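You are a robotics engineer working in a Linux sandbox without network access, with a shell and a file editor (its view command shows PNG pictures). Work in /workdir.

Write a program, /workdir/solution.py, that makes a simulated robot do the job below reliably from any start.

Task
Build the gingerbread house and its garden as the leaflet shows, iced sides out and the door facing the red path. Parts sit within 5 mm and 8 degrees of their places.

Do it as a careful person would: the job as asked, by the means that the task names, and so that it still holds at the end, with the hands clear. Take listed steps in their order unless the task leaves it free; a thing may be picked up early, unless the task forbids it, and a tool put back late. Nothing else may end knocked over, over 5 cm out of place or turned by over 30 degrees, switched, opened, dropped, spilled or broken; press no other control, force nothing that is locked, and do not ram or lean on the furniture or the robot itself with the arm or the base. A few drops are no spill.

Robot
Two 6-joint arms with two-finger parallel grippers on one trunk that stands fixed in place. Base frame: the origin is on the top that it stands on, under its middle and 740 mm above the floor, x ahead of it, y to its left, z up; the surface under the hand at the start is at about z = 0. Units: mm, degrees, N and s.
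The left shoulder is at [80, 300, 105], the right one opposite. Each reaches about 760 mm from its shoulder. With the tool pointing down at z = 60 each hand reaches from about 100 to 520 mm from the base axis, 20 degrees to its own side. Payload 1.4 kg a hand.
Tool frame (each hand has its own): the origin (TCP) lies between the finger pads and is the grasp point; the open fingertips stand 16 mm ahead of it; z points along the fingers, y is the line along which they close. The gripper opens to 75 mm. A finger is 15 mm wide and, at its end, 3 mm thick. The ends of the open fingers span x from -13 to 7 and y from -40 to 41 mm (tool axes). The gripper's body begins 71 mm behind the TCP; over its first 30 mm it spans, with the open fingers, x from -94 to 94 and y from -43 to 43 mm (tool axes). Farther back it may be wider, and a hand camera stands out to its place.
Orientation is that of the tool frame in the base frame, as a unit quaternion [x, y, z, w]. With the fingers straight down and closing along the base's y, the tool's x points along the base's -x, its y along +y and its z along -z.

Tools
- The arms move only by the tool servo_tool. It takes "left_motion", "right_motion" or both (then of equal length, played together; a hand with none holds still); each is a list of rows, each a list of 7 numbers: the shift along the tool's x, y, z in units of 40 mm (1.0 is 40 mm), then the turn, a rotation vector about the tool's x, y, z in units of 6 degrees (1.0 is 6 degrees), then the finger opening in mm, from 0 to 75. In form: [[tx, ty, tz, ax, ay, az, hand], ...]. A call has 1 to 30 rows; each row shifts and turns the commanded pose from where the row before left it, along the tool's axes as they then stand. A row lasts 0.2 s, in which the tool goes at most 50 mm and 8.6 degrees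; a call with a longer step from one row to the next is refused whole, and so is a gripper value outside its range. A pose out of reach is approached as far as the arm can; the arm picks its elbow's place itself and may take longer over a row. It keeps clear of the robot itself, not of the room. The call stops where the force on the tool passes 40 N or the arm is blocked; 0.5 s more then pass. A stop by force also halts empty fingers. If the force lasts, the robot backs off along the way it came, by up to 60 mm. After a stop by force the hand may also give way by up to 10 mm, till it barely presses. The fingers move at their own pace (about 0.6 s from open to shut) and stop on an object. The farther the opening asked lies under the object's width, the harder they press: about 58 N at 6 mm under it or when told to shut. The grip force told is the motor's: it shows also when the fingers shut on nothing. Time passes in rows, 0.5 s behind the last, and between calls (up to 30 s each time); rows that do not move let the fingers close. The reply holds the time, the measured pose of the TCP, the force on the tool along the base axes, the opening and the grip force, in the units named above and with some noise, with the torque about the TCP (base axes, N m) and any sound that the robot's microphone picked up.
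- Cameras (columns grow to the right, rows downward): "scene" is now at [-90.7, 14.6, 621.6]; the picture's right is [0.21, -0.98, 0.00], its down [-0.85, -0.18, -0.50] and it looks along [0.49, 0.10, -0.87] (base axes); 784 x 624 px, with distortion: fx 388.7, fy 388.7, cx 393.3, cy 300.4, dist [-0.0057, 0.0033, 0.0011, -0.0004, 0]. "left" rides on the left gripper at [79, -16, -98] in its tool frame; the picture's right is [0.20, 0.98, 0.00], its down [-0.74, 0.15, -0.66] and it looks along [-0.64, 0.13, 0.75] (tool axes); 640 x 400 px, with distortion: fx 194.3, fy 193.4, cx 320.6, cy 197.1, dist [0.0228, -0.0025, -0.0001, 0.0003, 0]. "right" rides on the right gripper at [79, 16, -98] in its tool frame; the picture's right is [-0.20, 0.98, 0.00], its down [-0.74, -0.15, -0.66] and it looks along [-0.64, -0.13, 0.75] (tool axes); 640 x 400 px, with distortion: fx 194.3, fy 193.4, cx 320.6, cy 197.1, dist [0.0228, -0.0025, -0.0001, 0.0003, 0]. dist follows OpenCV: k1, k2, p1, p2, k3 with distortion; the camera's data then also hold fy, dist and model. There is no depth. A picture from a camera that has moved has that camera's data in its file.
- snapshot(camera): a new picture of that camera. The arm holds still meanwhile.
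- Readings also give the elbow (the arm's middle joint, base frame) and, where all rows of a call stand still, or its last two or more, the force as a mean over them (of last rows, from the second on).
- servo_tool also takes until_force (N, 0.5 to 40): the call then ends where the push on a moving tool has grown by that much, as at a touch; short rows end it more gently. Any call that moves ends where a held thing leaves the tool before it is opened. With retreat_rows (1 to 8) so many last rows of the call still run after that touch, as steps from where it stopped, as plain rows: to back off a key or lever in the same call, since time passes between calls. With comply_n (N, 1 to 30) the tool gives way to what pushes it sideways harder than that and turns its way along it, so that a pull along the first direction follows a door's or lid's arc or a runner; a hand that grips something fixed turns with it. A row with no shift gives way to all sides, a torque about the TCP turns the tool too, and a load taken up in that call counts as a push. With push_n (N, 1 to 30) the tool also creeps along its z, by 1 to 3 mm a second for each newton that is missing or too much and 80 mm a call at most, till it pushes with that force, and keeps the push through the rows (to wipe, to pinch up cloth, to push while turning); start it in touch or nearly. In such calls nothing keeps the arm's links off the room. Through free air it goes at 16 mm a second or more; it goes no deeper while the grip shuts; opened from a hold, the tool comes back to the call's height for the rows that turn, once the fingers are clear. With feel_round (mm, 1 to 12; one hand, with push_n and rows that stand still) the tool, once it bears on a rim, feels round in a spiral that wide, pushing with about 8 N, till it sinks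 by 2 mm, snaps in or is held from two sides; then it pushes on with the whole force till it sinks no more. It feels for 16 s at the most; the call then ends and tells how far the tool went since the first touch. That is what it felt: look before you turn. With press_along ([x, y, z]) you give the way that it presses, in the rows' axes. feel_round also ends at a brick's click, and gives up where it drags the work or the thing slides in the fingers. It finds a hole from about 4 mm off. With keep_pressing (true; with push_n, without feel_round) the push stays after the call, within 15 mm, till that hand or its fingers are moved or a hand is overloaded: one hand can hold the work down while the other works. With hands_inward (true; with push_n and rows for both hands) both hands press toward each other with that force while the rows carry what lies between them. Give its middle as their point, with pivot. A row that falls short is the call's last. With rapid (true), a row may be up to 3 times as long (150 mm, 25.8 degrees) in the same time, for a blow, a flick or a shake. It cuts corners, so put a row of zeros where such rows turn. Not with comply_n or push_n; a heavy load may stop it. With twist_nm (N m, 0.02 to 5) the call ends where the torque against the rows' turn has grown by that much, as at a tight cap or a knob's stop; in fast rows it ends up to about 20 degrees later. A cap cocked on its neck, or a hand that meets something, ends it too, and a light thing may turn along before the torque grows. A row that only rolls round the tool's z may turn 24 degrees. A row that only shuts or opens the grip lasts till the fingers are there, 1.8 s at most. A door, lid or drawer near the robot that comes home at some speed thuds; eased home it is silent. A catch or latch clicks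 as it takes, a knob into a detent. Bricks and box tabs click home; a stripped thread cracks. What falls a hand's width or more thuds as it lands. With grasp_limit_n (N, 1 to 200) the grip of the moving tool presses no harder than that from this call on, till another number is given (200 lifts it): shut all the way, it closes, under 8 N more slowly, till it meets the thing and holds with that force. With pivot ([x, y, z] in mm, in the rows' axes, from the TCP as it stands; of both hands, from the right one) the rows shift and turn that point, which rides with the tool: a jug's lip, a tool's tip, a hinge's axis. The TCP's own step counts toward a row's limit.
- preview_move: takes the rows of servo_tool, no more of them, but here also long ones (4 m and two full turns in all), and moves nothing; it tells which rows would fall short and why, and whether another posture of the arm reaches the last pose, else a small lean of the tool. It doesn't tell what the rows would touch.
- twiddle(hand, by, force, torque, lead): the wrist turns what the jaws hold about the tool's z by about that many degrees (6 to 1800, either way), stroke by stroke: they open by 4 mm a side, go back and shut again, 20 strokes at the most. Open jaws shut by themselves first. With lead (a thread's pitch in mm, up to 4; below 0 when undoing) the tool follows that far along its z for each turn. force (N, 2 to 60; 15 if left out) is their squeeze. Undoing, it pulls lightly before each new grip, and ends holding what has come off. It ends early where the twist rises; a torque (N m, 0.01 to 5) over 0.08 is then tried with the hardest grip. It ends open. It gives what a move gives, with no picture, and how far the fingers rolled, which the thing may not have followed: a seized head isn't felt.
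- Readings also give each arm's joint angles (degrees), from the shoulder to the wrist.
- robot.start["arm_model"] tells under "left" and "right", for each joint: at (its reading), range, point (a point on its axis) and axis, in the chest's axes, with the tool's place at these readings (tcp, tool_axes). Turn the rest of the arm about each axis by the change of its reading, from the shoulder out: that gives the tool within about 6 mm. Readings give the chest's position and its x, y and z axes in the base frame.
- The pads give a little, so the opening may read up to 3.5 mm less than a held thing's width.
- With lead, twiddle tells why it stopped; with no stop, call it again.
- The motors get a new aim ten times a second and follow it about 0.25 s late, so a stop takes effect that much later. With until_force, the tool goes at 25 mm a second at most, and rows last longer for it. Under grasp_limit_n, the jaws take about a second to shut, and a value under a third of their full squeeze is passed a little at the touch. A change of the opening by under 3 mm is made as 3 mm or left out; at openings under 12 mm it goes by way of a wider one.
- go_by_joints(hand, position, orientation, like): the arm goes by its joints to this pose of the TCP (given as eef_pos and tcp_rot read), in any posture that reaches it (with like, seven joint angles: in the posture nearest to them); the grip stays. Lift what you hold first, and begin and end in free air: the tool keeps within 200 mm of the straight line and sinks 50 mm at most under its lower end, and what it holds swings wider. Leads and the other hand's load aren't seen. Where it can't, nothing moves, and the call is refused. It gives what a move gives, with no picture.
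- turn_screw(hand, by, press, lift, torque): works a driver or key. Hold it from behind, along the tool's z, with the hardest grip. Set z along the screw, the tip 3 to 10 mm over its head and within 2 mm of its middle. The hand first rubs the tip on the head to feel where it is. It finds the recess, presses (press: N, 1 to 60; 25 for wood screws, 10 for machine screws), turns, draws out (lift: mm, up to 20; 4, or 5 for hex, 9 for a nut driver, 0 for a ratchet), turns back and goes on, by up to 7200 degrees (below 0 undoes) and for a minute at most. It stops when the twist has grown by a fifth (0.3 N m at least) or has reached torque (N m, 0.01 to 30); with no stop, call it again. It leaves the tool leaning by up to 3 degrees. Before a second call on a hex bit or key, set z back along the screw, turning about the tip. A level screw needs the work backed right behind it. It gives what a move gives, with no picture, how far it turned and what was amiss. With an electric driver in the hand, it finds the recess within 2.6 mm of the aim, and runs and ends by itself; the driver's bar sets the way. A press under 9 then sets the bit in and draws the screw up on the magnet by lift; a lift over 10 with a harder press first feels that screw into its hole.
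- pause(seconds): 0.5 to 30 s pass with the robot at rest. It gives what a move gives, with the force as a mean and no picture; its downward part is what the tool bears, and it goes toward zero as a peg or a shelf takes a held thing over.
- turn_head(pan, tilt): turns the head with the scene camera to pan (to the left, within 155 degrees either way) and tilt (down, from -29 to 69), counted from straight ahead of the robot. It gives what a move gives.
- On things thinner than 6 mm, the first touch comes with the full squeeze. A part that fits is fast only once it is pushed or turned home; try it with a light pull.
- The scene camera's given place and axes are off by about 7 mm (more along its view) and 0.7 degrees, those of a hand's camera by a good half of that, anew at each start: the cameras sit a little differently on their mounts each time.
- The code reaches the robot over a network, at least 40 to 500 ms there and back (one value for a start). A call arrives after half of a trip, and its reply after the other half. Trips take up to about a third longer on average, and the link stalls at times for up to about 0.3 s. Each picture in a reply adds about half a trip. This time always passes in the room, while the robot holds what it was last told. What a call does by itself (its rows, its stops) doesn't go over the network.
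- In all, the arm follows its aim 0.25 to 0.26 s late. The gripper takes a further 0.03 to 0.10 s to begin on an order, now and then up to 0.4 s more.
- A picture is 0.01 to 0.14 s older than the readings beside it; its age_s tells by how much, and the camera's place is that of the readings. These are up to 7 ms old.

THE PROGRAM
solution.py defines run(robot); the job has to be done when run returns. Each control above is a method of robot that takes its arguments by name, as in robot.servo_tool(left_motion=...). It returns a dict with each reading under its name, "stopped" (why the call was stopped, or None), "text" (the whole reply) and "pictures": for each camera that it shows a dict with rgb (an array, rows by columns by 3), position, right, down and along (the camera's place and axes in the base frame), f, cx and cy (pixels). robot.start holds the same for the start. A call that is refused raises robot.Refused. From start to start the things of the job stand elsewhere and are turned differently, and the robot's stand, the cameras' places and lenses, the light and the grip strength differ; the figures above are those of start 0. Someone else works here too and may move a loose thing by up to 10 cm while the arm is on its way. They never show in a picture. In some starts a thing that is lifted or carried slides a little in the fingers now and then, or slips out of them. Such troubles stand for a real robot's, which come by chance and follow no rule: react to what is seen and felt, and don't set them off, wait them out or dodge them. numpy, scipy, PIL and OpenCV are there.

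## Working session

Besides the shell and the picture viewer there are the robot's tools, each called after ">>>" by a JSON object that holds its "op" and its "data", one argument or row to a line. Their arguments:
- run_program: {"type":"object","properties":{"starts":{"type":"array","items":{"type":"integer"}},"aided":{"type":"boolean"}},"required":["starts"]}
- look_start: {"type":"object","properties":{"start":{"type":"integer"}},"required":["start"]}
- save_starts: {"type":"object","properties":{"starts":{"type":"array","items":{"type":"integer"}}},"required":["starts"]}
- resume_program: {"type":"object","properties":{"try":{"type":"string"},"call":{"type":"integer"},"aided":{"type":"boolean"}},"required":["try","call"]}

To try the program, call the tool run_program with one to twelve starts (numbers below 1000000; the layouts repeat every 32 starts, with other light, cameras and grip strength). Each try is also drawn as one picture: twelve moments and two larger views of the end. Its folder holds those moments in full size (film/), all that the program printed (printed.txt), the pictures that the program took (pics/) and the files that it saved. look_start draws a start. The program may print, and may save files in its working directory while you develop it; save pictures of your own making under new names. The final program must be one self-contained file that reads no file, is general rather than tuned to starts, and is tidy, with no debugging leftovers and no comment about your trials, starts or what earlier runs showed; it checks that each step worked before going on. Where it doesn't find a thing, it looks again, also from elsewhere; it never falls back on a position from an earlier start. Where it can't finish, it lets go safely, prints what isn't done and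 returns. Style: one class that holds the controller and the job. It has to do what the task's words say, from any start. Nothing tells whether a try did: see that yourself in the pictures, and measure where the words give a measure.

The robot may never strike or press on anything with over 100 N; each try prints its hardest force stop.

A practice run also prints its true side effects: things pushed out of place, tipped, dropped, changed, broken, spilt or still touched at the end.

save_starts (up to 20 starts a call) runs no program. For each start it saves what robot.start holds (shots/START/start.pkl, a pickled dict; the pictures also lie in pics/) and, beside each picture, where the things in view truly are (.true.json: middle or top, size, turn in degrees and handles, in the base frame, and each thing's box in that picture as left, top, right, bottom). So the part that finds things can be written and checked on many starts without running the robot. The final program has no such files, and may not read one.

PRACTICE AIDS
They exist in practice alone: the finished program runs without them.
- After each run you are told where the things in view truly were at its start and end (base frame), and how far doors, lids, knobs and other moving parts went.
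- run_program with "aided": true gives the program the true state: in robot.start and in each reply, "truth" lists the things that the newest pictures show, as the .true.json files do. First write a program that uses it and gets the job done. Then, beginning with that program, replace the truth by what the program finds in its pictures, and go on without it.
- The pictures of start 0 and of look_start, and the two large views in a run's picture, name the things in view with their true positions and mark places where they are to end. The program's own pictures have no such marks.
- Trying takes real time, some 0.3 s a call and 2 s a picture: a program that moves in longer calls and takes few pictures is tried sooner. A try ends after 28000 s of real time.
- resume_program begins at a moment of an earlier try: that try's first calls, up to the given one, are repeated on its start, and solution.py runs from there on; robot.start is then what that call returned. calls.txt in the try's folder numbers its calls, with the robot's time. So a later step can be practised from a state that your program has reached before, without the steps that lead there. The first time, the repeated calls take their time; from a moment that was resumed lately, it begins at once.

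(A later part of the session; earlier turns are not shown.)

```bash
cd /workdir; cat src/7_motion.py src/8_plan.py
```

```text
    # ------------------------------------------------------------ moving

    def read(self, reply):
        for hand, arm in self.arms.items():
            self.track_arm(arm, read_joints(hand, reply))
            arm.width = reply[hand + "_gripper_width"]

    def rows(self, arm, path):
        poses = tool_pose(arm.side, np.vstack([arm.command, path]))
        steps = [to_twist(step) / ROW_UNITS for step in inverse(poses[:-1]) @ poses[1:]]
        return {arm.name + "_motion": [[*map(float, step), float(arm.opening)] for step in steps]}

    def permitted(self, arm, path):
        """Whether the robot can follow the path without meeting itself."""
        picks = np.linspace(0, len(path) - 1, min(len(path), 30)).round().astype(int)
        return "would meet" not in self.robot.preview_move(**self.rows(arm, path[picks]))["text"]

    def play(self, arm, path, **options):
        """Commands the joint angles of the path, one row each."""
        arm.parked = False
        for start in range(0, len(path), 30):
            piece = path[start:start + 30]
            reply = self.robot.servo_tool(**self.rows(arm, piece), **options)
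            self.read(reply)
            arm.command = piece[-1]
            stop = reply["stopped"] or ("out of reach" in reply["text"] and "a pose was out of reach")
            if stop:
                arm.command, arm.trust = arm.joints, 0.0
            if arm.held and arm.width < 2.5:
                self.lose(arm)
            if stop:
                raise Trouble(f"the {arm.name} arm stopped: {stop}")

    def shaken(self, path, strengths):
        """The path with a dither that frees the joints from their friction."""
        return path + np.outer(strengths * (-1.0) ** np.arange(len(path)), DITHER)

    def settle(self, arm, path, strengths, free=True):
        """Plays the path, and lets the dither die away at its end so that the arm rests where it is told to be. In
        free air that also shows where the robot takes its command to be, which is otherwise only summed up."""
        rest = np.tile(path[-1], (8, 1))
        self.play(arm, self.shaken(np.vstack([path, rest]), np.r_[np.broadcast_to(strengths, len(path)), np.linspace(1, 0, 8)]))
        if free:
            arm.command = arm.command + (1 - arm.trust) * (arm.joints - arm.command)
            arm.trust = 0.6

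    def glide(self, arm, pose, step=7.0, free=True):
        """Takes the tool along a straight line to the pose."""
        start = self.arm_pose(arm, arm.command)
        twist = to_twist(inverse(start) @ pose)
        count = int(max(length(twist[:3]) / step, length(twist[3:]) / (1.8 * DEGREE))) + 1
        path = np.array([self.aim(arm, start @ from_twist(share * twist)) for share in np.arange(1, count + 1) / count])
        if joint_room(path).min() < 1:
            raise Trouble(f"the {arm.name} arm cannot reach that far")
        self.settle(arm, path, 0.85, free)

    def obstacles(self, *ignored):
        held = [arm.held for arm in self.arms.values()]
        things = self.known() + [part for part in self.parts if part.ghost and not part.found]
        things = [thing for thing in things if not any(thing is other for other in [*ignored, *held])]
        return self.surroundings + [(thing.shape, self.where(thing)) for thing in things]

    def clearance(self, balls, obstacles, robot=np.vstack([POLE_BALLS, BASE_BALLS]), most=45.0, table=True):
        """The least gap, up to a limit, between each set of balls and the table, the obstacles and the robot."""
        centres, radii = balls[..., :3].reshape(-1, 3), balls[..., 3].ravel()
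        gaps = np.minimum(centres[:, 2] - radii, most) if table else np.full(len(radii), most)
        low, high = centres - (radii + most)[:, None], centres + (radii + most)[:, None]
        floor, roof = low.min(0), high.max(0)
        for form, pose in obstacles:
            hull = apply(pose, form.hull)
            if (hull.min(0) < roof).all() and (hull.max(0) > floor).all():
                near = np.flatnonzero(((low < hull.max(0)) & (high > hull.min(0))).all(1))
                gaps[near] = np.minimum(gaps[near], surface_distance(form, apply(inverse(pose), centres[near])) - radii[near])
        for *centre, radius in robot[((robot[:, :3] + robot[:, 3:] > floor) & (robot[:, :3] - robot[:, 3:] < roof)).all(1)]:
            near = np.flatnonzero((low[:, 2] < centre[2] + radius) & (np.abs(centres[:, 1] - centre[1]) < radius + 2 * most))
            gaps[near] = np.minimum(gaps[near], length(centres[near] - centre) - radius - radii[near])
        return gaps.reshape(balls.shape[:-1]).min(-1)

    def self_gap(self, arm, joints, both=True):
        """The room between the hand's bounds and the robot, with or without its other arm, at each posture."""
        other = self.other(arm)
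        robot = [link_balls(other.side, other.joints), carried(tool_pose(other.side, other.joints), HAND_BOUNDS)]
        robot = np.vstack([POLE_BALLS, BASE_BALLS, *robot * both])
        balls = np.concatenate([carried(tool_pose(arm.side, joints), HAND_BOUNDS), link_balls(arm.side, joints)[:, 4:]], 1)
        return np.minimum(self.clearance(balls, [], robot, table=False), fold_gap(arm.side, joints, HAND_BOUNDS))

    def arm_clearance(self, arm, joints, berth=0.0):
        """The room around the arm and what it holds at each of these joint readings; the robot itself is given
        a wider berth if asked."""
        own = self.self_gap(arm, joints) + 14 - berth
        joints = joints + self.joint_error(arm, joints.mean(0))
        balls = hand_balls(arm.side, arm.width if arm.held else max(arm.width, arm.opening))
        if arm.held:
            hull = apply(arm.jaws.pose @ arm.held.pose, arm.held.shape.hull)
            balls = np.vstack([balls, np.c_[hull, np.zeros(len(hull))]])
        tools, folded = from_twist(arm.errors[24:]) @ tool_pose(arm.side, joints), fold_gap(arm.side, joints, balls)
        balls = np.concatenate([carried(tools, balls), link_balls(arm.side, joints)[:, 4:]], 1)
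        other = self.other(arm)
        robot = [POLE_BALLS, BASE_BALLS, link_balls(other.side, other.joints), carried(self.where(other), HAND_BOUNDS)]
        return np.min([self.clearance(balls, self.obstacles(), np.vstack(robot)), 2 * folded, own], 0)

    def leg(self, arm, start, goal, ends, berth):
        """Closely spaced joint readings from start to goal, the room at each, and a cost that grows with tightness.
        Less room will do near the ends of the whole way, given as (tool position, room there)."""
        distance = length((goal - start) * JOINT_REACH)
        path = np.linspace(start, goal, int(distance / 14) + 2)
        gaps, tips = self.arm_clearance(arm, path, berth), tool_pose(arm.side, path)[:, :3, 3]
        needed = np.min([np.minimum(min(0.6 * gap, gap - 2) + 0.04 * length(tips - tip), 14) for tip, gap in ends], 0)
        tightness = np.mean((np.maximum(30 - gaps, 0) / 8) ** 2)
        return Record(path=path, gaps=gaps, cost=30 + distance * (1 + tightness) if (gaps > needed).all() else np.inf)

    def raised(self, arm, joints):
        """Postures with the tool higher up."""
        pose = tool_pose(arm.side, joints)
        lifted = solve_joints(arm.side, shift(0, 0, np.array([25, 55, 90, 140])) @ pose)
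        backed = solve_joints(arm.side, pose @ shift(0, 0, np.array([-35, -80])))
        leaned = joints + [(0, -s, e, p, 0, 0) for s, e, p in ((5, 1, 0), (10, 4, 2), (17, 7, 0), (28, 14, 0))]
        upright = [(joints[0] + pan, *fold, 0, joints[5]) for pan in (-20, 0, 20) for fold in ((-25, 85, 80), (5, 55, 80))]
        return np.vstack([lifted, backed, leaned, upright])

    def route(self, arm, goal, berth):
        """A clear way through joint space: the cheapest chain of legs over raised and random postures."""
        nodes = np.array([arm.command, goal])
        ends = list(zip(tool_pose(arm.side, nodes)[:, :3, 3], self.arm_clearance(arm, nodes, berth)))
        extra, legs = np.vstack([self.raised(arm, joints) for joints in nodes]), {}
        for _ in range(5):
            extra = extra[joint_room(extra) > 2]
            if len(extra):
                nodes = np.vstack([nodes, extra[self.arm_clearance(arm, extra, berth) > min(ends[0][1], ends[1][1], 14) - 1]])
            guesses = cdist(nodes * JOINT_REACH, nodes * JOINT_REACH) + 30
            heights = tool_pose(arm.side, nodes)[:, 2, 3]
            doubts = 0.05 + np.exp(-(heights + heights[:, None]) / 160)
            for trial in range(70):
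                costs = guesses * (1 + trial * doubts)
                for pair, leg in legs.items():
                    costs[pair] = leg.cost
                before, chain = dijkstra(costs, indices=0, return_predecessors=True)[1], [1]
                while chain[0] > 0:
                    chain.insert(0, before[chain[0]])
                if chain[0] < 0:
                    break
                untried = [pair for pair in zip(chain, chain[1:]) if pair not in legs]
                if not untried:
                    return [legs[pair] for pair in zip(chain, chain[1:])]
                for pair in untried:
                    legs[pair] = self.leg(arm, *nodes[list(pair)], ends, berth)
            extra = nodes[self.random.integers(len(nodes), size=30)]
            extra = extra + self.random.normal((0, -6, 2, 0, 0, 0), 10, (30, 6)) * self.random.uniform(0.2, 1.3, (30, 1))
        raise Hemmed(f"no clear way for the {arm.name} arm")

    def paced(self, arm, legs):
        """Rows of joint readings and the room there; slow where there is little room, and toward the end."""
        rows = []
        for leg in legs:
            poses = tool_pose(arm.side, leg.path)
            steps = inverse(poses[:-1]) @ poses[1:]
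            sweeps = Rotation.from_matrix(steps[:, :3, :3]).magnitude() / DEGREE
            gaps = np.minimum(leg.gaps[1:], leg.gaps[:-1])
            times = np.max([length(steps[:, :3, 3]) / np.clip(gaps, 8, 42), sweeps / np.clip(gaps / 4, 2.5, 7.5),
                            np.abs(np.diff(leg.path[:, :3], axis=0)).max(1) / 5], 0)
            if leg is legs[-1]:
                times *= 1 + 2 * np.exp(-np.cumsum(times[::-1])[::-1] / 0.8)
            clock = np.r_[0, np.cumsum(times + 1e-6)]
            ticks = np.linspace(0, clock[-1], int(clock[-1]) + 2)[1:]
            rows += list(np.transpose([np.interp(ticks, clock, column) for column in np.c_[leg.path, leg.gaps].T]))
        return np.array(rows)

    def travel(self, arm, goal, settle=False, beyond=()):
        """Goes to the joint readings by a clear way, with dither where there is little room. The robot has to
        permit that way, and the postures beyond it."""
        for berth in (0, 15, 30):
            rows = self.paced(arm, self.route(arm, goal, berth))
            if self.permitted(arm, np.vstack([rows[:, :6], *beyond])):
                break
        else:
            raise Hemmed(f"the {arm.name} arm would meet the robot")
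        strengths = np.r_[0.6 * (rows[:-1, 6] < 13), 0]
        arm.way_back = np.vstack([rows[-2::-1, :6], arm.command])
        if settle:
            self.settle(arm, rows[:, :6], strengths)
        else:
            self.play(arm, self.shaken(rows[:, :6], strengths))

    def park(self, arm):
        if not arm.parked:
            self.travel(arm, PARK * [arm.side, 1, 1, 1, 1, 1])
            arm.parked = True

    def make_room(self, arm):
        self.park(self.other(arm))

    # ------------------------------------------------------------ choosing grasps and stations

    def at_station(self, place, height=0.0):
        """A part's pose at the station, or that far along the way out of it."""
        offset = place.way * height + place.aside * max(0.0, height - place.depth - 2)
        for seat in place.needs if place.anchor is not None else ():
            moved = apply(seat.part.pose, place.anchor) - apply(seat.pose, place.anchor)
            offset = offset + moved[0] * [1, 1, 0] / len(place.needs)
        return self.where(place.parent) @ shift(*offset) @ place.pose

    def is_ready(self, place):
        return all(seat.part for seat in place.needs)

    def departure(self, part):
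        """The station that a part is at, as it truly stands or lies there."""
        origin, world = part.station or station(None, None), self.where(part)
        axes = world[:3, :3].T @ self.where(origin.parent)[:3, :3]
        level = np.degrees(np.arctan2(world[2, 1], world[2, 0])) if len(part.kind.turns) > 2 else 0
        return station(part, spin("z", level), origin.depth, axes @ origin.way, axes @ origin.aside)

    def withdrawn(self, arm, part, place, tools):
        """Where the open hand comes from and goes to, for these tool poses on the part at the station: with the
        fingertips clear of the part, and tilted between its jaws as far as the joints need it."""
        pose = self.at_station(place)
        way = self.where(place.parent)[:3, :3] @ place.way
        rise = (apply(pose, part.shape.hull) @ way).max() - tools[..., :3, 3] @ way + 28
        options = np.array([shift(*np.multiply.outer(way, rise)) @ tools @ spin("y", tilt) for tilt in (0, 12, -12, 25, -25)])
        rooms = np.minimum(self.room(arm, options), 9)
        return np.take_along_axis(options, rooms.argmax(0)[None, ..., None, None], 0)[0]

    def room(self, arm, tools):
        return joint_room(solve_joints(arm.side, tools) - self.joint_error(arm, JOINT_MIDDLE))

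    def grasp_costs(self, arm, part, place, holds):
        """How awkward each grasp (columns) is with the part in each of its turns (rows) at the station."""
        holds_at = part.kind.turns[:, None] @ np.array([grasp.pose for grasp in holds])
        tools = self.at_station(place) @ holds_at
        usable = (tools[..., 2, 2] < -0.3) & (np.abs(tools[..., 2, 1]) < (0.8 if place.depth else 0.42))
        usable[usable] = self.room(arm, tools[usable]) > LEAST_ROOM
        tools, widths = tools[usable], np.broadcast_to([grasp.width for grasp in holds], usable.shape)[usable]
        stages = np.array([tools, self.at_station(place, place.depth + HOVER) @ holds_at[usable],
                           self.withdrawn(arm, part, place, tools)])
        room = self.room(arm, stages).min(0)
        gaps = np.where(room > LEAST_ROOM, 8.0, LEAST_GAP)
        itself = [] if arm.held is part else [(part.shape, self.at_station(place))]
        for width, (stage, also) in itertools.product(np.unique(widths), zip(stages, (itself, [], []))):
            hand = hand_balls(arm.side, min(width + part.spare, 75))
            hand[:, 3] += 0.03 * length(hand[:, :3] - 16 * UP)
            chosen = (gaps > LEAST_GAP) & (widths == width)
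            if chosen.any():
                joints = solve_joints(arm.side, stage[chosen])
                balls = np.concatenate([carried(stage[chosen], hand), link_balls(arm.side, joints)[:, 7:]], 1)
                gaps[chosen] = np.min([gaps[chosen], (self.self_gap(arm, joints, False) + 2 - part.berth) / 3,
                                       self.clearance(balls, self.obstacles(part) + also, most=8.0)], 0)
        reach = length(tools[:, :2, 3] - [60, 300 * arm.side])
        awkward = 10 / np.maximum(gaps, 1) + 12 * np.maximum(1 - gaps, 0) + 14 / np.maximum(room - 1, 0.1)
        awkward += (reach / 520) ** 4 + 2 * (1 + tools[:, 2, 2])
        costs = np.full(usable.shape, np.inf)
        costs[usable] = np.where(gaps > LEAST_GAP, awkward, np.inf)
        return costs + [grasp.cost for grasp in holds]

    def resting_places(self, part, count, rests):
        """Free places on the table or a tray where the part can be laid down in one of these poses."""
        hull, board = part.shape.hull[::3], self.where(self.board)
        spots = np.c_[self.random.uniform(90, 420, 1500), self.random.uniform(-330, 480, 1500), np.zeros(1500)]
        spots[:, 2] = self.ground(spots)
        rests = np.array(rests)[self.random.integers(len(rests), size=1500)]
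        poses = shift(*spots.T) @ spin("z", self.random.uniform(0, 360, 1500)) @ rests
        points = apply(poses, hull)
        wider = points + 10 * unit((points - spots[:, None]) * [1, 1, 0])
        good = (self.ground(wider) == spots[:, 2:]).all(1) & (spots[:, 2] != board[2, 3])
        good &= spots[:, 1] < self.where(self.trays["rack"])[1, 3] + 130
        poses, points = poses[good], points[good]
        balls = np.concatenate([points, np.zeros(points.shape[:2] + (1,))], -1)
        gaps = self.clearance(balls, self.obstacles(part, *self.tops), table=False)
        chosen = np.flatnonzero(gaps > 14)[:count]
        return [station(None, poses[k], toll=6 + 60 / gaps[k] + 2 * (poses[k, 2, 3] > TRAY_TOP)) for k in chosen]

    def lodgings(self, part, seat):
        """Other empty seats and slots that the part can stand in for a while."""
        forms = LODGINGS.get(part.name, (part.name,))
        seats = [other for other in self.seats + self.slots if other is not seat and other.form in forms
                 and not other.part and self.is_ready(other)]
        turns = FLIPS if len(part.kind.turns) == 1 else FLIPS[:1]
        return [Record(**{**vars(other), "pose": other.pose @ turn, "toll": 9.0})
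                for other in seats for turn in turns]

    def plan(self, part, seat, direct=True):
        """The best next move for the part, with the jaws opened wide unless there is too little room for that."""
        plans = []
        for part.spare in (ROOMY, SNUG):
            plans.append(self.weigh_moves(part, seat, direct))
            if plans[-1].cost < 24:
                break
        best = min(plans, key=lambda plan: plan.cost + 4 * (plan.spare == SNUG))
        if not np.isfinite(best.cost):
            raise Trouble(f"no way to take the {part.name} to its place")
        part.spare = best.spare
        self.attach(part, part.parent, best.turn)
        return best

    def weigh_moves(self, part, seat, direct):
        """The arm, grasp and stations for the next move of the part toward its seat, with as few regrasps as will do.
        The stations come with the cost that is still to go from there."""
        holds, arms = part.kind.grasps, list(self.arms.values())

        def costs_at(place):
            return np.concatenate([self.grasp_costs(arm, part, place, holds) for arm in arms], 1)

        origin = self.departure(part)
        taking = costs_at(origin)
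        taking += self.random.exponential(4 * part.setbacks + 1e-6, taking.shape)
        places, costs = [seat], [costs_at(seat).min(0)]
        if not direct or (taking.min(0) + costs[0]).min() > 17:
            standing = part.name != "roof" and len(part.kind.turns) <= 2
            places += self.lodgings(part, seat) if standing else self.resting_places(part, 50, part.kind.rests)
            costs += [costs_at(place).min(0) for place in places[1:]]
        costs, to_go = np.array(costs), np.r_[0, np.full(len(places) - 1, np.inf)]
        for _ in range(3):
            holding = (costs + to_go[:, None]).min(0)
            to_go[1:] = (costs[1:] + holding).min(1) + [place.toll for place in places[1:]]
        if not direct:
            to_go = np.r_[np.inf, np.minimum(to_go[1:], 99)]
        totals = taking + (costs + to_go[:, None]).min(0)
        turn, choice = np.unravel_index(np.argmin(totals), totals.shape)
        order = np.argsort(np.minimum(costs[:, choice], 1e3) + to_go)[:8]
        return Record(arm=arms[choice // len(holds)], grasp=holds[choice % len(holds)], cost=totals.min(), spare=part.spare,
                      options=[(places[k], to_go[k]) for k in order], turn=origin.pose @ part.kind.turns[turn])
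```

```bash
cd /workdir; cat src/9_job.py
```

```text
    # ------------------------------------------------------------ handling a part

    def stray(self, part):
        """Notes that a part is not where it belongs, and has to be looked for."""
        self.attach(part, None)
        if part.station:
            part.station.part = None
        part.ghost = part.station is not None
        part.found, part.station, part.slack, part.looks = False, None, ASTRAY, 0

    def lose(self, arm):
        part, arm.held, arm.opening, arm.trust = arm.held, None, 30.0, 0.0
        self.stray(part)
        raise Trouble(f"the {part.name} slipped out of the {arm.name} hand")

    def grip(self, arm, opening):
        arm.opening = opening
        self.play(arm, np.array([arm.command]), grasp_limit_n=GRIP_FORCE)

    def approach(self, arm, part, grasp, place):
        """Brings the open hand onto the part, correcting by pictures."""
        self.make_room(arm)
        arm.opening = min(grasp.width + part.spare, 75)
        for attempt in range(2):
            before, tool = self.middle(part), self.where(part) @ grasp.pose
            lifted = self.at_station(place, place.depth + HOVER) @ grasp.pose
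            beyond = [self.aim(arm, pose) for pose in (tool, lifted)]
            self.travel(arm, self.aim(arm, self.withdrawn(arm, part, place, tool)), settle=True, beyond=beyond)
            if self.look(arm.camera, part) is not False or attempt:
                break
            self.confirm(arm, part) if part.parent else self.inspect(part)
            if length(self.middle(part) - before) > 4:
                raise Trouble(f"the {part.name} has moved")
        for attempt in range(2):
            if not attempt or mismatch(self.where(arm), self.where(part) @ grasp.pose)[0] > 0.9:
                if part.parent is None:
                    self.rest_on_ground(part)
                self.glide(arm, self.where(part) @ grasp.pose, free=False)
            if not attempt:
                self.look(arm.camera, part)

    def pick(self, arm, part, grasp):
        """Takes the part and lifts it clear."""
        place = self.departure(part)
        place.pose = np.eye(4)
        self.approach(arm, part, grasp, place)
        start = self.arm_pose(arm, arm.command)
        back = self.withdrawn(arm, part, place, start)
        free, high = (self.at_station(place, place.depth + h) @ inverse(self.where(part)) @ start for h in (3, HOVER))
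        self.grip(arm, 0.0)
        if not -4.5 < arm.width - grasp.width < 2.5:
            self.grip(arm, min(grasp.width + part.spare, 75))
            self.glide(arm, back)
            part.looks = 0
            raise Trouble(f"the fingers missed the {part.name}")
        self.take(arm, part, grasp)
        if place.aside.any():
            self.glide(arm, free, step=4, free=False)
        self.glide(arm, high, step=4)

    def take(self, arm, part, grasp):
        """Notes that the part is in the jaws, which have centred it."""
        if part.parent:
            self.loosen(part.parent, ON_TABLE)
        if part.station:
            part.station.part, part.station = None, None
        arm.held, arm.span, arm.trust = part, grasp.width, 0.0
        self.attach(part, arm.jaws)
        wobble, at_pads = spread(0, part.kind.wobble), shift(0, 0, -8) @ part.pose
        self.loosen(part, turned(spread((0.25, 1.5, 0.25), (2, 0.4, 2)) + wobble, at_pads))
        part.slack = turned(9 * IN_JAWS + 2 * wobble, at_pads)
        across = part.pose[1, :3]
        slopes = np.c_[np.tile(across, (len(grasp.pinch), 1)), np.cross(grasp.pinch, across)]
        self.constrain(part, arm.jaws, slopes, apply(part.pose, grasp.pinch)[:, 1], 0.08)

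    def tool_for(self, arm, pose):
        """The tool's pose that gives the held part this one."""
        return pose @ inverse(arm.jaws.pose @ arm.held.pose)

    def heights_over(self, part, place):
        """How far each of the part's feet is from the station, along the way out of it."""
        way, feet = self.where(place.parent)[:3, :3] @ place.way, part.kind.feet
        return (apply(self.where(part), feet) - apply(self.at_station(place), feet).mean(0)) @ way

    def choose_station(self, arm, part, options):
        """Takes from the options the best station for the part as it truly sits in the jaws, and renames its axes
        to suit. None if there is no such station."""
        hold = [Record(pose=inverse(arm.jaws.pose @ part.pose), width=arm.width, cost=0)]
        costs = np.array([self.grasp_costs(arm, part, place, hold)[:, 0] + to_go for place, to_go in options])
        if not np.isfinite(costs).any():
            return None
        choice, turn = np.unravel_index(np.argmin(costs), costs.shape)
        part.slack = turned(part.slack, inverse(part.kind.turns[turn]))
        self.attach(part, arm.jaws, inverse(part.kind.turns[turn]))
        return options.pop(choice)[0]

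    def carriers(self, place):
        return [place.parent] + [seat.part for seat in place.needs if place.anchor is not None]

    def watch(self, arm, *others):
        """Updates these things and the held part, which may have slid far in the fingers; also from the other hand
        if that is a witness. Tells what was seen of the first thing."""
        part, sights = arm.held, []
        for viewer in [arm] + [self.other(arm)] * self.other(arm).witness:
            view = self.take_view(viewer.camera)
            sights += [self.observe(view, thing) for thing in others if thing][:1]
            if self.observe(view, part) is False:
                result = self.fit(view, part, 9 * part.slack)
                if result and result.quality > SEEN_WELL + 0.08:
                    self.accept(view, part, result)
        return sights

    def dismiss(self, arm):
        """Takes a witness back the way it came."""
        if arm.witness:
            arm.witness = False
            self.play(arm, arm.way_back)
            arm.parked = True

    def foot(self, part, pose):
        return apply(pose, part.kind.feet.mean(0))[0]

    def dip(self, arm, part, place):
        """The joint degrees and the shift of the part's foot for each mm that it rises out of the station when the
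        shoulder alone turns. Friction then holds the other joints, so this way is exact."""
        twist = joint_twists(arm.side, arm.joints) @ SHOULDER
        speed = twist[:3] + np.cross(twist[3:], self.foot(part, self.where(part)))
        rate = speed @ self.where(place.parent)[:3, :3] @ place.way
        return SHOULDER / rate, speed / rate

    def line_up(self, arm, part, place, nudge, witnessed):
        """Poises the held part over the station, correcting by pictures."""
        way, sights, other = self.where(place.parent)[:3, :3] @ place.way, [], self.other(arm)
        for attempt in range(4):
            if attempt == 1 and witnessed and not other.witness:
                other.witness = self.face(other, part, elevation=10)
            sights += self.watch(arm, *self.carriers(place))
            if attempt == 1 and sights and False in sights and True not in sights:
                before = self.middle(place.parent)
                self.review()
                if length(self.middle(place.parent) - before) > 6:
                    raise Trouble(f"the {place.parent.name} is not where it was")
            lead = self.dip(arm, part, place)[1] if part.kind.tight and place.depth else way
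            goal = shift(*(lead - way) * (POISE + 1)) @ self.at_station(place, place.depth + POISE) @ shift(*nudge, 0)
            miss = self.foot(part, self.where(part)) - self.foot(part, goal)
            if attempt and length((miss - lead * (miss @ way)) @ goal[:3, :3] / part.kind.leeway) < 0.3 + 0.2 * attempt:
                break
            self.glide(arm, self.tool_for(arm, goal))

    def press_home(self, arm, part, place, nudge):
        """Lowers the poised part into the station, unless it is blocked at the mouth; tells whether it is home."""
        def press(height, offset, step):
            self.glide(arm, self.tool_for(arm, self.at_station(place, height) @ shift(*offset, 0)), step, free=False)

        def height():
            return self.heights_over(part, place).max()

        if place.depth and part.kind.tight:
            per_mm = self.dip(arm, part, place)[0]
            lowered = arm.command - per_mm * (self.heights_over(part, place).mean() - place.depth + 3) + SHOULDER * SHOULDER_LAG
            self.play(arm, np.linspace(arm.command, lowered, 6)[1:])
            press(place.depth - 6.5, nudge, 1.8)
            self.loosen(part, part.slack / 16)
            self.watch(arm, place.parent)
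        elif place.depth:
            if place.aside.any():
                press(place.depth + 2, nudge, 3)
            press(place.depth - 8, nudge, 1.8)
        if place.depth and height() > place.depth - 2.2:
            return False
        for _ in range(3):
            press(-1, (0, 0), 2 + place.depth / 20)
            self.watch(arm, place.parent)
            if not place.depth or height() > 4 or self.lean(part, place) < 1.5:
                break
        return height() < (4 if place.depth else 6)

    def insert(self, arm, part, place):
        """Brings the held part home at the station, trying a little to each side where it does not go in."""
        self.make_room(arm)
        hover, home = (self.aim(arm, self.tool_for(arm, self.at_station(place, h))) for h in (place.depth + HOVER, 0))
        self.travel(arm, hover, settle=True, beyond=[home])
        try:
            for attempt, nudge in enumerate(part.kind.nudges if place.depth else NUDGES[:2]):
                self.line_up(arm, part, place, nudge, witnessed=place.depth and (attempt or part.kind.tight))
                if self.press_home(arm, part, place, nudge):
                    return self.dismiss(self.other(arm))
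                if place.parent:
                    self.loosen(place.parent, ON_TABLE / 4)
                self.glide(arm, self.tool_for(arm, self.at_station(place, place.depth + POISE)), 4)
                self.loosen(part, part.slack / 16)
                if attempt % 4 == 3:
                    self.dismiss(self.other(arm))
            raise Trouble(f"the {part.name} does not go in")
        except Trouble:
            self.dismiss(self.other(arm))
            self.glide(arm, self.arm_pose(arm, hover))
            raise

    def lodge(self, part, place):
        """Notes that the part sits at the station, with the play that it has there."""
        at_foot = shift(*-part.kind.feet.mean(0))
        play = spread(0.8, 3.5) if len(part.kind.turns) > 2 else IN_SLOT
        self.reset(part, place.parent, inverse(self.where(place.parent)) @ self.at_station(place), turned(play, at_foot))
        part.station, place.part, part.slack = place, part, turned(LOOSE_IN_SEAT, at_foot)

    def release(self, arm, part, place):
        """Lets go of the part, first with the jaws close enough to keep it from tipping; draws back and checks that
        it stays."""
        back = self.withdrawn(arm, part, place, self.arm_pose(arm, arm.command))
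        if place.parent:
            self.lodge(part, place)
        else:
            self.attach(part, None)
            self.loosen(part, ASTRAY / 2)
            part.station, place.part, part.slack = place, part, ASTRAY
        arm.held, arm.trust, part.looks = None, 0.0, 0
        for opening in (max(arm.span + 4, 12.5), arm.span + part.spare - 1):
            self.grip(arm, min(opening, 75))
        self.glide(arm, back)
        if place.parent:
            self.confirm(arm, part)

    def lean(self, part, place):
        """By how many degrees the part's z axis is off the station's."""
        cosines = part.kind.turns[:, 2, 2] * (self.where(part)[:3, 2] @ self.at_station(place)[:3, 2])
        return np.degrees(np.arccos(min(cosines.max(), 1)))

    def sits_well(self, part, place):
        """Whether the part is estimated to be at the station."""
        pose, target = self.where(part), self.at_station(place)
        offset = cdist(apply(pose, part.kind.feet), apply(target, part.kind.feet)).min(1).max()
        if len(part.kind.turns) > 2:
            return offset < 4.5 and self.lean(part, place) < 12
        return offset < 4.5 and min(mismatch(pose @ turn, target)[1] for turn in part.kind.turns) < 8

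    def confirm(self, arm, part):
        """Checks by pictures, if need be from other sides, that the part stands at its station."""
        sights = []
        for attempt in range(4):
            if attempt and not self.face(arm, part):
                break
            sights.append(self.look(arm.camera, part.parent, part))
            if sights[-1] and self.sits_well(part, part.station):
                return
        if len(sights) - sights.count(None) > 1:
            self.stray(part)
            part.found = sights.count(True) > 1
            raise Trouble(f"the {part.name} does not sit in its place")

    def put_down(self, arm, part, options):
        """Sets the held part down at the best station that works; failing all, anywhere as it is held."""
        for _ in range(7):
            place = self.choose_station(arm, part, options) if options else None
            if place is None:
                held = self.where(part) * [1, 1, 1, 0] + shift(0, 0, 0) * [0, 0, 0, 1]
                rests = [shift(0, 0, -apply(held, part.shape.hull)[:, 2].min()) @ held]
                options = [(place, toll) for rests, toll in ((part.kind.rests, 0), (rests, 50))
                           for place in self.resting_places(part, 30, rests)]
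                continue
            try:
                self.insert(arm, part, place)
            except Trouble as trouble:
                if not arm.held:
                    raise
                self.note_setback(part, trouble)
                self.review()
            else:
                return self.release(arm, part, place)
        raise Trouble(f"cannot put the {part.name} down")

    def move_part(self, part, seat, direct=True):
        """One pick and place that brings the part to its seat, or nearer to it."""
        if part.parent is None:
            self.inspect(part)
            if direct and self.sits_well(part, seat):
                return self.lodge(part, seat)
        origin = part.station or station(None, self.where(part))
        plan = self.plan(part, seat, direct)
        arm = plan.arm
        try:
            self.pick(arm, part, plan.grasp)
        except Trouble as trouble:
            if not arm.held:
                raise
            self.note_setback(part, trouble)
        self.watch(arm)
        self.put_down(arm, part, plan.options + [(origin, 200)])

    def let_go(self, arm):
        """Lowers the held part till it touches something, and leaves it there."""
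        for _ in range(12):
            lowest = apply(self.where(arm.held), arm.held.shape.hull)
            drop = self.clearance(np.c_[lowest, np.zeros(len(lowest))][None], self.obstacles())[0]
            if min(drop, self.arm_clearance(arm, arm.command[None])[0]) < 2:
                break
            with contextlib.suppress(Trouble):
                self.glide(arm, shift(0, 0, -min(drop, 20)) @ self.arm_pose(arm, arm.command))
        part, arm.held = arm.held, None
        if part:
            self.stray(part)
        self.grip(arm, min(arm.width + 14, 75))

    # ------------------------------------------------------------ the job

    def note_setback(self, part, trouble):
        print("Trying again:", trouble)
        part.setbacks += 1
        part.berth += 7 * isinstance(trouble, Hemmed)

    def is_placed(self, part):
        return any(seat.part is part for seat in self.seats)

    def over_board(self, part):
        local = apply(inverse(self.where(self.board)) @ self.where(part), part.shape.hull)
        return part.found and (np.abs(local[:, :2]) < self.board.shape.high[:2] - 5).all(1).any()

    def next_move(self, seat):
        """The move that is due for this seat: clearing the board comes first."""
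        if seat.part:
            return seat.part, seat, True
        spare = [part for part in self.parts if part.name == seat.form and not self.is_placed(part)]
        part = max(spare, key=lambda part: (-part.setbacks // 3, part.parent is self.board or self.over_board(part),
                                            self.middle(part)[1]))
        for other in self.loose_parts():
            if other is not part and other.setbacks < 4 and (self.over_board(other) or not other.found):
                goal = [goal for goal in self.seats if goal.form == other.name][-1]
                return other, station(self.board, goal.pose, goal.depth, goal.way), False
        return part, seat, True

    def fill(self, seat):
        """Works on a seat till its part is in it; a lollipop that leans in its hole is set in anew."""
        retouches = 2 * ("lollipop" in seat.form)
        while seat.tries and self.is_ready(seat):
            if seat.part and not (retouches and self.lean(seat.part, seat) > 4.5):
                break
            retouches, seat.tries = retouches - bool(seat.part), seat.tries - 1
            self.review()
            part, goal, direct = self.next_move(seat)
            try:
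                for other in seat.needs if part.setbacks else ():
                    self.confirm(self.nearer_arm(self.middle(other.part)), other.part)
                if part.found:
                    self.move_part(part, goal, direct)
                else:
                    self.search([part])
            except Trouble as trouble:
                self.note_setback(part, trouble)
                self.empty_hands()
                if part.setbacks > 8:
                    seat.tries = 0

    def empty_hands(self):
        for arm in self.arms.values():
            if arm.held:
                self.let_go(arm)

    def check_house(self):
        """Looks the work over from all round; a part that is not in its seat any more goes back on the list."""
        doubtful = [seat.part for seat in self.seats if seat.part]
        while doubtful:
            part = doubtful.pop()
            arm = self.nearer_arm(self.middle(part))
            try:
                if self.face(arm, part, 160):
                    view = self.take_view(arm.camera)
                    self.observe(view, self.board)
                    doubtful = [other for other in doubtful if not (self.observe(view, other) and self.sits_well(other, other.station))]
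                    self.confirm(arm, part)
            except Trouble as trouble:
                self.note_setback(part, trouble)

    def build(self):
        self.survey()
        for _ in range(3):
            for seat in self.seats:
                seat.tries = 14
            while due := [seat for seat in self.seats if not seat.part and seat.tries and self.is_ready(seat)]:
                self.fill(due[0])
            self.check_house()
            if all(seat.part for seat in self.seats):
                break
            for part in self.parts:
                part.setbacks, part.berth = min(part.setbacks, 2), 0.0

    def run(self):
        """Does the job; whatever comes of it, ends with the hands empty and out of the way."""
        steps = [self.build, self.empty_hands] + [functools.partial(self.park, arm) for arm in self.arms.values()]
        for step in steps:
            try:
                step()
            except (Trouble, self.robot.Refused) as trouble:
                print("Giving up:", trouble)
        missing = [seat.name for seat in self.seats if not seat.part]
        print("Not in place: " + ", ".join(missing) if missing else "The house and its garden are built.")


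def run(robot):
    Builder(robot).run()
```

```bash
cd /workdir/dev; cat spy.py ed.py rd.py lg.sh ev.sh par.sh; cat t7.py; cat sh.py shp.py; cat ../solution.py; ls ../logs ../runs
```

```text
"""Dev wrapper: logs calls, pictures and filter states."""
import os, sys, time, pickle, io, json, traceback, gzip
sys.path.insert(0,'/workdir/dev')
import house
from house import *
np.set_printoptions(precision=1,suppress=True,linewidth=200)
SHARED={}
for n,s in SHAPES.items(): SHARED['S'+n]=s
for n,k in KINDS.items(): SHARED['K'+n]=k
IDS={id(v):k for k,v in SHARED.items()}
class P(pickle.Pickler):
    def persistent_id(s,o): return IDS.get(id(o))
class U(pickle.Unpickler):
    def persistent_load(s,k): return SHARED[k]
def dump(o,path):
    with gzip.open(path,'wb',compresslevel=1) as f: P(f).dump(o)
def load(path):
    with gzip.open(path,'rb') as f: return U(f).load()
def state(b): return {k:v for k,v in vars(b).items() if k not in('robot','dir','log')}
def restore(path,cls=Builder):
    b=cls.__new__(cls); vars(b).update(load(path))
    for a in b.arms.values():
        if not hasattr(a,'span'): a.span=a.held and {'roof':22,'lollipop':25,'gumdrop':18}.get(a.held.name.split()[-1],6)
    for a in b.arms.values(): vars(a).setdefault('witness',False)
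    for x in b.seats+b.slots+[p.station for p in b.parts if p.station]:
        if hasattr(x,'anchors'):
            x.needs=[a for a,_ in x.anchors]; x.anchor=np.array(x.anchors[0][1],float) if x.anchors and x.form!='roof' else None; x.tries=14; del x.anchors
    for p in b.parts:
        vars(p).setdefault('berth',0.); vars(p).setdefault('ghost',False); vars(p).setdefault('spare',16.)
    return b
class Abort(Exception): pass
class Spy:
    limit=2000
    def __init__(s,robot,d): s.r=robot; s.n=0; s.d=d; s.start=robot.start; s.Refused=robot.Refused; s.t=robot.start.get('t',0); s.truth=None; s.f=open(d+'/calls.pkl','wb'); s.last=None
    def __getattr__(s,name):
        f=getattr(s.r,name)
        def call(**k):
            r=f(**k); s.n+=1; s.t=r.get('t',s.t); s.truth=r.get('truth') or s.truth
            if name not in('snapshot','preview_move'): s.last=r
            if s.n>s.limit: raise Abort()
            pickle.dump((s.n,name,k,{a:v for a,v in r.items() if a not in('pictures',)}),s.f); s.f.flush()
            if name=='snapshot': dump(r['pictures'][k['camera']],'%s/p%04d.gz'%(s.d,s.n))
            if 'sound' in r.get('text','') or 'thud' in r.get('text','') or 'crack' in r.get('text',''): print(s.n,'TEXT',[l for l in r['text'].split('\n') if 'sound' in l or 'thud' in l or 'crack' in l])
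            return r
        return call
def tw(T):
    t=to_twist(T); return np.r_[t[:3],t[3:]/DEGREE]
class Dev(Builder):
    def say(s,*a):
        line=' '.join(map(str,('%d t%.0f'%(s.robot.n,s.robot.t),)+a)); s.log.write(line+'\n'); s.log.flush()
    def note(s,*a):
        s.log.write(' '.join(map(str,('   %d'%s.robot.n,)+a))+'\n'); s.log.flush()
    def take_view(s,camera):
        dump(state(s),'%s/s%04d.gz'%(s.dir,s.robot.n+1)); return super().take_view(camera)
    def observe(s,view,thing):
        a=s.where(thing); c=s.where(view.camera); s._q=[]; r=super().observe(view,thing)
        d=tw(inverse(inverse(c)@a)@inverse(s.where(view.camera))@s.where(thing))
        s.note('see',view.camera.name,thing.name,r,s._q,'d',d,'sd',np.sqrt(np.diag(s.doubt(thing,view.camera)))/np.r_[1,1,1,[DEGREE]*3]); return r
    def fit(s,view,thing,slack=0.0):
        r=super().fit(view,thing,slack)
        if r and hasattr(s,'_q') and len(s._q)<3: s._q.append('n%d q%.2f e%.0f b%s'%(len(r.edges),r.quality,r.evidence,','.join('%.0f'%x for x in r.faults)))
        return r
    def play(s,arm,path,**k):
        try: return super().play(arm,path,**k)
        finally:
            r=s.robot.last; e=tool_pose(arm.side,arm.joints)[:3,3]-tool_pose(arm.side,arm.command)[:3,3]
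            s.note('play',sys._getframe(1).f_code.co_name,sys._getframe(2).f_code.co_name,arm.name,len(path),'at',s.where(arm)[:3,3],'lag',e,'F',np.array(r[arm.name+'_force']),'w',arm.width,r['stopped'] or '')
    def plan(s,part,seat,*a,**k):
        t=time.time(); r=super().plan(part,seat,*a,**k); s.say('plan',part.name,r.arm.name,'cost %.1f spare %d'%(r.cost,r.spare),'%.1fs'%(time.time()-t)); return r
    def move_part(s,part,*a,**k):
        dump(state(s),'%s/m%04d.gz'%(s.dir,s.robot.n)); s.say('MOVE',part.name,s.middle(part))
        return super().move_part(part,*a,**k)
    most=10
    def note_setback(s,part,e):
        s.say('TROUBLE',e); s.most-=1; part.setbacks+=1; part.berth+=7*isinstance(e,Hemmed)
        if s.most<0: raise Abort()
    def permitted(s,arm,path):
        r=super().permitted(arm,path)
        if not r: s.say('HEMMED',arm.name,'%.0f'%s.self_gap(arm,path).min())
        return r
    def has_gone(s,v,p):
        r=super().has_gone(v,p)
        if r: s.say('gone',p.name,s.middle(p))
        return r
    def scan(s,v,t,*a,**k):
        r=super().scan(v,t,*a,**k)
        if r: s.note('found',t.name,v.camera.name,s.middle(t))
        return r
    def heights_over(s,part,place):
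        h=super().heights_over(part,place)
        s.note('height',h,'of %.0f'%place.depth,tw(inverse(s.at_station(place))@s.where(part))); return h
    def check_house(s):
        s.say('CHECK'); dump(state(s),'%s/m%04d.gz'%(s.dir,s.robot.n)); super().check_house()
    def release(s,arm,part,place):
        s.note('release',part.name,getattr(place,'name','table'),'err',tw(inverse(s.at_station(place))@s.where(part))); super().release(arm,part,place)
        s.say('PUT',part.name,'>',getattr(place,'name','table'),tw(inverse(s.at_station(place))@s.where(part)))
def go(robot,resume=None,cls=Dev,job=None):
    d='/workdir/logs/%s_%d'%(time.strftime('%d%H%M%S'),os.getpid()); os.makedirs(d); print('LOG',d); t0=time.time()
    spy=Spy(robot,d)
    if resume: b=restore(resume,cls); b.robot=spy; spy.n=int(resume[-7:-3])
    else: b=cls(spy)
    b.dir=d; b.log=open(d+'/log.txt','w')
    try: (job or (lambda b: b.run()))(b)
    except Exception: print(traceback.format_exc()[-300:]); b.log.write(traceback.format_exc())
    print('EMPTY',[x.name for x in b.seats if not x.part],'real %.0f'%(time.time()-t0))
    dump(state(b),d+'/end.gz'); b.say('END real %.0f cpu %.0f'%(time.time()-t0,time.process_time()))
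import os; os.chdir('/workdir')
def sub(p,a,b,cnt=1):
    s=open(p).read(); assert a in s,(p,a); open(p,'w').write(s.replace(a,b) if cnt==0 else s.replace(a,b,cnt))
def between(p,a,b,new):
    s=open(p).read(); i=s.index(a); j=s.index(b,i) if b else len(s); open(p,'w').write(s[:i]+new+s[j:])
G,SH,V,PA,F,FI,M,PL,J=['src/%s.py'%n for n in '1_geometry 2_shapes 3_vision 4_parts 5_filter 6_find 7_motion 8_plan 9_job'.split()]
from spy import *
def calls(d):
    f=open(d+'/calls.pkl','rb'); C={}
    while True:
        try: c=pickle.load(f); C[c[0]]=c
        except EOFError: return C
#!/bin/bash
# lg.sh logdir from to : compact log
d=$(ls -d /workdir/logs/*$1* | tail -1)
awk -v a=$2 -v b=$3 '$1+0>=a && $1+0<=b' $d/log.txt | grep -v " jaws True" | sed -E 's/ +/ /g; s/ sd \[.*//; s/ play//; s/\[ /[/g; s/ \]/]/g' | tr -d "'" | cut -c1-140
#!/bin/bash
# ev.sh logid [from to]: events
d=$(ls -d /workdir/logs/*$1* | tail -1)
grep -E "^[0-9]" $d/log.txt | awk -v a=${2:-0} -v b=${3:-99999} '$1+0>=a && $1+0<=b' | grep -vE " MOVE | plan " | sed -E 's/ t[0-9]+//; s/ +/ /g; s/\[ /[/g; s/ \]/]/g; s/TROUBLE (the )?/!/; s/PUT .* > /+/' | ( [ -z "$V" ] && sed -E 's/^([0-9]+ \+.*) \[.*/\1/' || cat ) | awk '{n=$1; $1=""; if($0==p){c++} else {if(c)printf "x%d",c+1; printf "; %s%s",n,$0; c=0}; p=$0} END{if(c)printf "x%d",c+1; print ""}'
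#!/bin/bash
# par.sh script "args1" "args2"
export OMP_NUM_THREADS=1 OPENBLAS_NUM_THREADS=1
cd /workdir/dev; (python $1 $2 > a.txt 2>&1 &  sleep 1; python $1 $3 > b.txt 2>&1; wait); cat a.txt b.txt
import mk; mk.build()
from viz import *
import json,sys,traceback,os,re
L=pickle.load(open('layouts.pkl','rb'))
class Fake:
    def __init__(s,st): s.start=st; s.rows=0; s.calls=0
class Sim(Builder):
    def play(s,arm,path,**k):
        P=tool_pose(arm.side,np.vstack([arm.command,path])); S=inverse(P[:-1])@P[1:]
        assert length(S[:,:3,3]).max()<50 and Rotation.from_matrix(S[:,:3,:3]).magnitude().max()<8.6*DEGREE,(length(S[:,:3,3]).max(),Rotation.from_matrix(S[:,:3,:3]).magnitude().max()/DEGREE)
        arm.parked=False; arm.command=arm.joints=path[-1]; s.robot.rows+=len(path); s.robot.calls+=1
        arm.width=arm.opening or s.gw
    def permitted(s,arm,path): return s.self_gap(arm,path).min()>-3
    def dismiss(s,a): a.witness=False
    def face(s,*a,**k): return False
    def route(s,arm,goal,berth):
        s.dbg=(arm.command.round(),goal.round(),s.arm_clearance(arm,np.array([arm.command,goal])),arm.held and arm.held.name); r=super().route(arm,goal,berth); s.dbg=''; return r
    def look(s,*a): return True
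    def inspect(s,p): pass
    def review(s): pass
    def watch(s,*a): return [True]
    def note_setback(s,part,e): part.setbacks+=1; part.berth+=7*isinstance(e,Hemmed); s.line+='\n  !%s %s\n'%(e,getattr(s,'dbg','')); s.dbg=''; s.nerr+=1
    def plan(s,part,seat,direct=True):
        t=time.time(); r=super().plan(part,seat,direct); s.gw=r.grasp.width; s.info=(r.arm.name[0] if r.spare>10 else r.arm.name[0].upper(),r.cost,time.time()-t); return r
    def take(s,arm,part,g):
        s.t0=np.degrees(np.arccos(-s.where(arm)[2,2]*.99999)); super().take(arm,part,g)
    def release(s,arm,part,place):
        s.line+='%s:%s%.0f(%.0f>%.0f)%s '%(part.name.replace(' ','')[:7],*s.info[:2],s.t0,np.degrees(np.arccos(-s.where(arm)[2,2]*.99999)),'' if any(place is x for x in s.seats) else '~'+getattr(place,'name','T')[:7]); s.pt+=s.info[2]
        super().release(arm,part,place)
def make(s):
    st=pickle.load(open(f'../shots/{s}/start.pkl','rb')); b=Sim(Fake(st)); T=L[s]; b.line=''; b.pt=0; b.nerr=0
    def flat(W,z): return shift(W[0,3],W[1,3],z)@spin('z',to_twist(W)[5]/DEGREE)
    for t,(n,W,f) in zip(b.tops,T): b.reset(t,None,flat(W,18 if n=='board' else 16),ON_TABLE); t.found=True
    for p in b.parts: p.found=p.parent is not None
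    b.surroundings=[(SHAPES[form],b.where(b.trays['tray'])@pose) for form,pose in SURROUNDINGS.items()]
    for (n,W,f),p in zip(T[-5:],b.parts[-5:]):
        if not f: W=b.resting_places(p,1,p.kind.rests)[0].pose
        for _ in range(30):
            H=apply(W,p.shape.hull); G=b.ground(H)
            if 'roof' in n or G.min()==G.max(): break
            W=shift(*unit((H[G==G.min()].mean(0)-H[G==G.max()].mean(0))*[1,1,0]))@W
        H=apply(W,p.shape.hull); W=shift(0,0,-(H[:,2]-b.ground(H)).min())@W
        b.reset(p,None,W,ON_TABLE); p.found=True
    for a in b.arms.values(): b.glide(a,shift(-15,0,45)@b.where(a)@spin('y',-15))
    return b
if __name__=='__main__':
  for s in map(int,sys.argv[1:]):
    b=make(s); t0=time.time()
    for seat in b.seats:
        seat.tries=14
        try: b.fill(seat)
        except Trouble as e:
            b.line+='\n  !!%s: %s %s\n'%(seat.name,e,getattr(b,'dbg',''))
            p=[p for p in b.parts if p.name==seat.form and not b.is_placed(p)][0]
            for a in b.arms.values(): p=a.held or p; a.held=None; a.command=a.joints=PARK*[a.side,1,1,1,1,1]
            b.reset(p,b.board,seat.pose,IN_SLOT); seat.part=p; p.station=seat
    if os.environ.get('Q'): b.line=' '.join(w for w in re.sub(r'\(array.*','',b.line).replace('\n','').split(' ') if not re.match(r'\w+:[lrLR](\d|1\d|2[0-4])\([^~]*$',w)); b.line=re.sub(r'(![^!:]*?)(\s*\1)+',r'\1 xN',re.sub(' +',' ',b.line)); b.line=re.sub(r'\(\d+>\d+\)','',b.line); print(s,b.line,[x.name for x in b.seats if not x.part],'%.0fs'%(time.time()-t0),flush=True); continue
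    print(s,b.line,'\n  rows',b.robot.rows,'calls',b.robot.calls,'time %.0f plan %.0f'%(time.time()-t0,b.pt),flush=True)
# sh.py logid calls... : pictures with the model overlaid (after-fit state if available)
from rd import *
import glob
from lib import sheet
def logdir(k): return sorted(glob.glob('/workdir/logs/*%s*'%k))[-1]
def viewat(d,n,after=False):
    b=restore('%s/s%04d.gz'%(d,n)); pic=load('%s/p%04d.gz'%(d,n))
    class R:
        def snapshot(s,camera): return {'pictures':{camera:pic}}
    b.robot=R(); name=calls(d)[n][2]['camera']; v=b.take_view(b.scene if name=='scene' else b.arms[name].camera)
    return b,v,pic
def overlay(b,v,pic,things,s=2,crop=None,pts=True):
    im=cv2.resize(np.asarray(pic['rgb'],np.uint8),None,fx=s,fy=s,interpolation=cv2.INTER_CUBIC)
    for t in things if pts else ():
        pose=inverse(b.where(v.camera))@b.where(t); e=b.edges_in_sight(v,t)(pose)
        for p in project(v,apply(pose,e['point'])):
            x,y=np.round((p+.5)*s-.5).astype(int); im[max(y-1,0):y+1,max(x-1,0):x+1]=(0,255,0) if t is not b.board else (0,160,255)
    if crop: x0,y0,x1,y1=crop; im=im[int(y0*s):int(y1*s),int(x0*s):int(x1*s)]
    return im if v.camera is b.scene else im[::-1,::-1]
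def grid(ims,cols,path='/tmp/v.png'):
    h=max(i.shape[0] for i in ims); w=max(i.shape[1] for i in ims); G=np.zeros((h*((len(ims)-1)//cols+1),w*cols,3),np.uint8)
    for k,i in enumerate(ims): G[k//cols*h:k//cols*h+i.shape[0],k%cols*w:k%cols*w+i.shape[1]]=i
    cv2.imwrite(path,G[...,::-1])
if __name__=='__main__':
    d=logdir(sys.argv[1]); ims=[]; opt={a.split('=')[0]:eval(a.split('=')[1]) for a in sys.argv[2:] if '=' in a}
    for n in [int(a) for a in sys.argv[2:] if '=' not in a]:
        b,v,pic=viewat(d,n)
        if opt.get('fit',1):
            for t in [b.board]+[a.held for a in b.arms.values() if a.held]: b.observe(v,t)
        im=np.ascontiguousarray(overlay(b,v,pic,b.known(),opt.get('s',2),opt.get('crop',(200,80,440,260)),opt.get('pts',1))); cv2.putText(im,str(n),(4,16),0,.55,(255,255,0),2); ims.append(im)
    grid(ims,opt.get('cols',2))
# shp.py log:call ... : crops about the held part (or name=...), raw above, overlay below
from sh import *
opt={a.split('=')[0]:eval(a.split('=')[1]) for a in sys.argv[1:] if '=' in a}; top=[];bot=[]
for a in [a for a in sys.argv[1:] if '=' not in a]:
    if ':' in a: d=logdir(a.split(':')[0])
    n=int(a.split(':')[-1])
    while not os.path.exists('%s/s%04d.gz'%(d,n)): n-=1
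    b,v,pic=viewat(d,n); p=[q for q in b.things if q.name==opt['name']][opt.get('k',0)] if 'name' in opt else [a.held for a in b.arms.values() if a.held][0]
    if opt.get('fit',1):
        for t in (b.board,p): b.observe(v,t)
    c=project(v,apply(inverse(b.where(v.camera)),b.middle(p)))[0]; r=opt.get('r',50); x0=int(np.clip(c[0]-r,0,640-2*r)); y0=int(np.clip(c[1]-r,0,400-2*r)); s=opt.get('w',320)/2/r
    for L,pts in((top,0),(bot,1)):
        im=np.ascontiguousarray(overlay(b,v,pic,b.known(),s,(x0,y0,x0+2*r,y0+2*r),pts)); cv2.putText(im,'%d %s'%(n,v.camera.name[0]),(4,16),0,.55,(255,255,0),2); L.append(im)
grid(top+bot*opt.get('bot',1),opt.get('cols',len(top)))
import sys; sys.path.insert(0,'/workdir/dev')
from spy import *
def run(robot): go(robot)
../logs:
30140446_3673
30142556_3835
30143047_3934
30143048_3942
30143048_3946
30143048_3954
30143427_4196
30171506_4872
30171507_4886
30171507_4892
30171507_4896
30222706_7697
30222706_7712
30222706_7717
30222706_7721
30222720_7732
30222721_7741
31002932_8724
31002932_8728
31005118_9448
31005118_9456
31005119_9468
31005119_9472
31005138_9486
31005138_9492
31005139_9500
31005140_9508
31005158_9523
31005158_9527

../runs:
002_start1
003_start0
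004_start0
005_start0
006_start2
007_start2
008_start2
009_start2
010_start2
011_start2
012_start2
013_start4
014_start4
015_start0
015_start1
015_start3
015_start4
016_start4
017_start0
017_start2
017_start4
017_start7
018_start2
019_start33
019_start35
019_start37
019_start38
019_start41
019_start45
020_start33
020_start38
021_start32
021_start33
021_start34
021_start35
021_start36
021_start39
021_start40
021_start41
021_start42
021_start45
```

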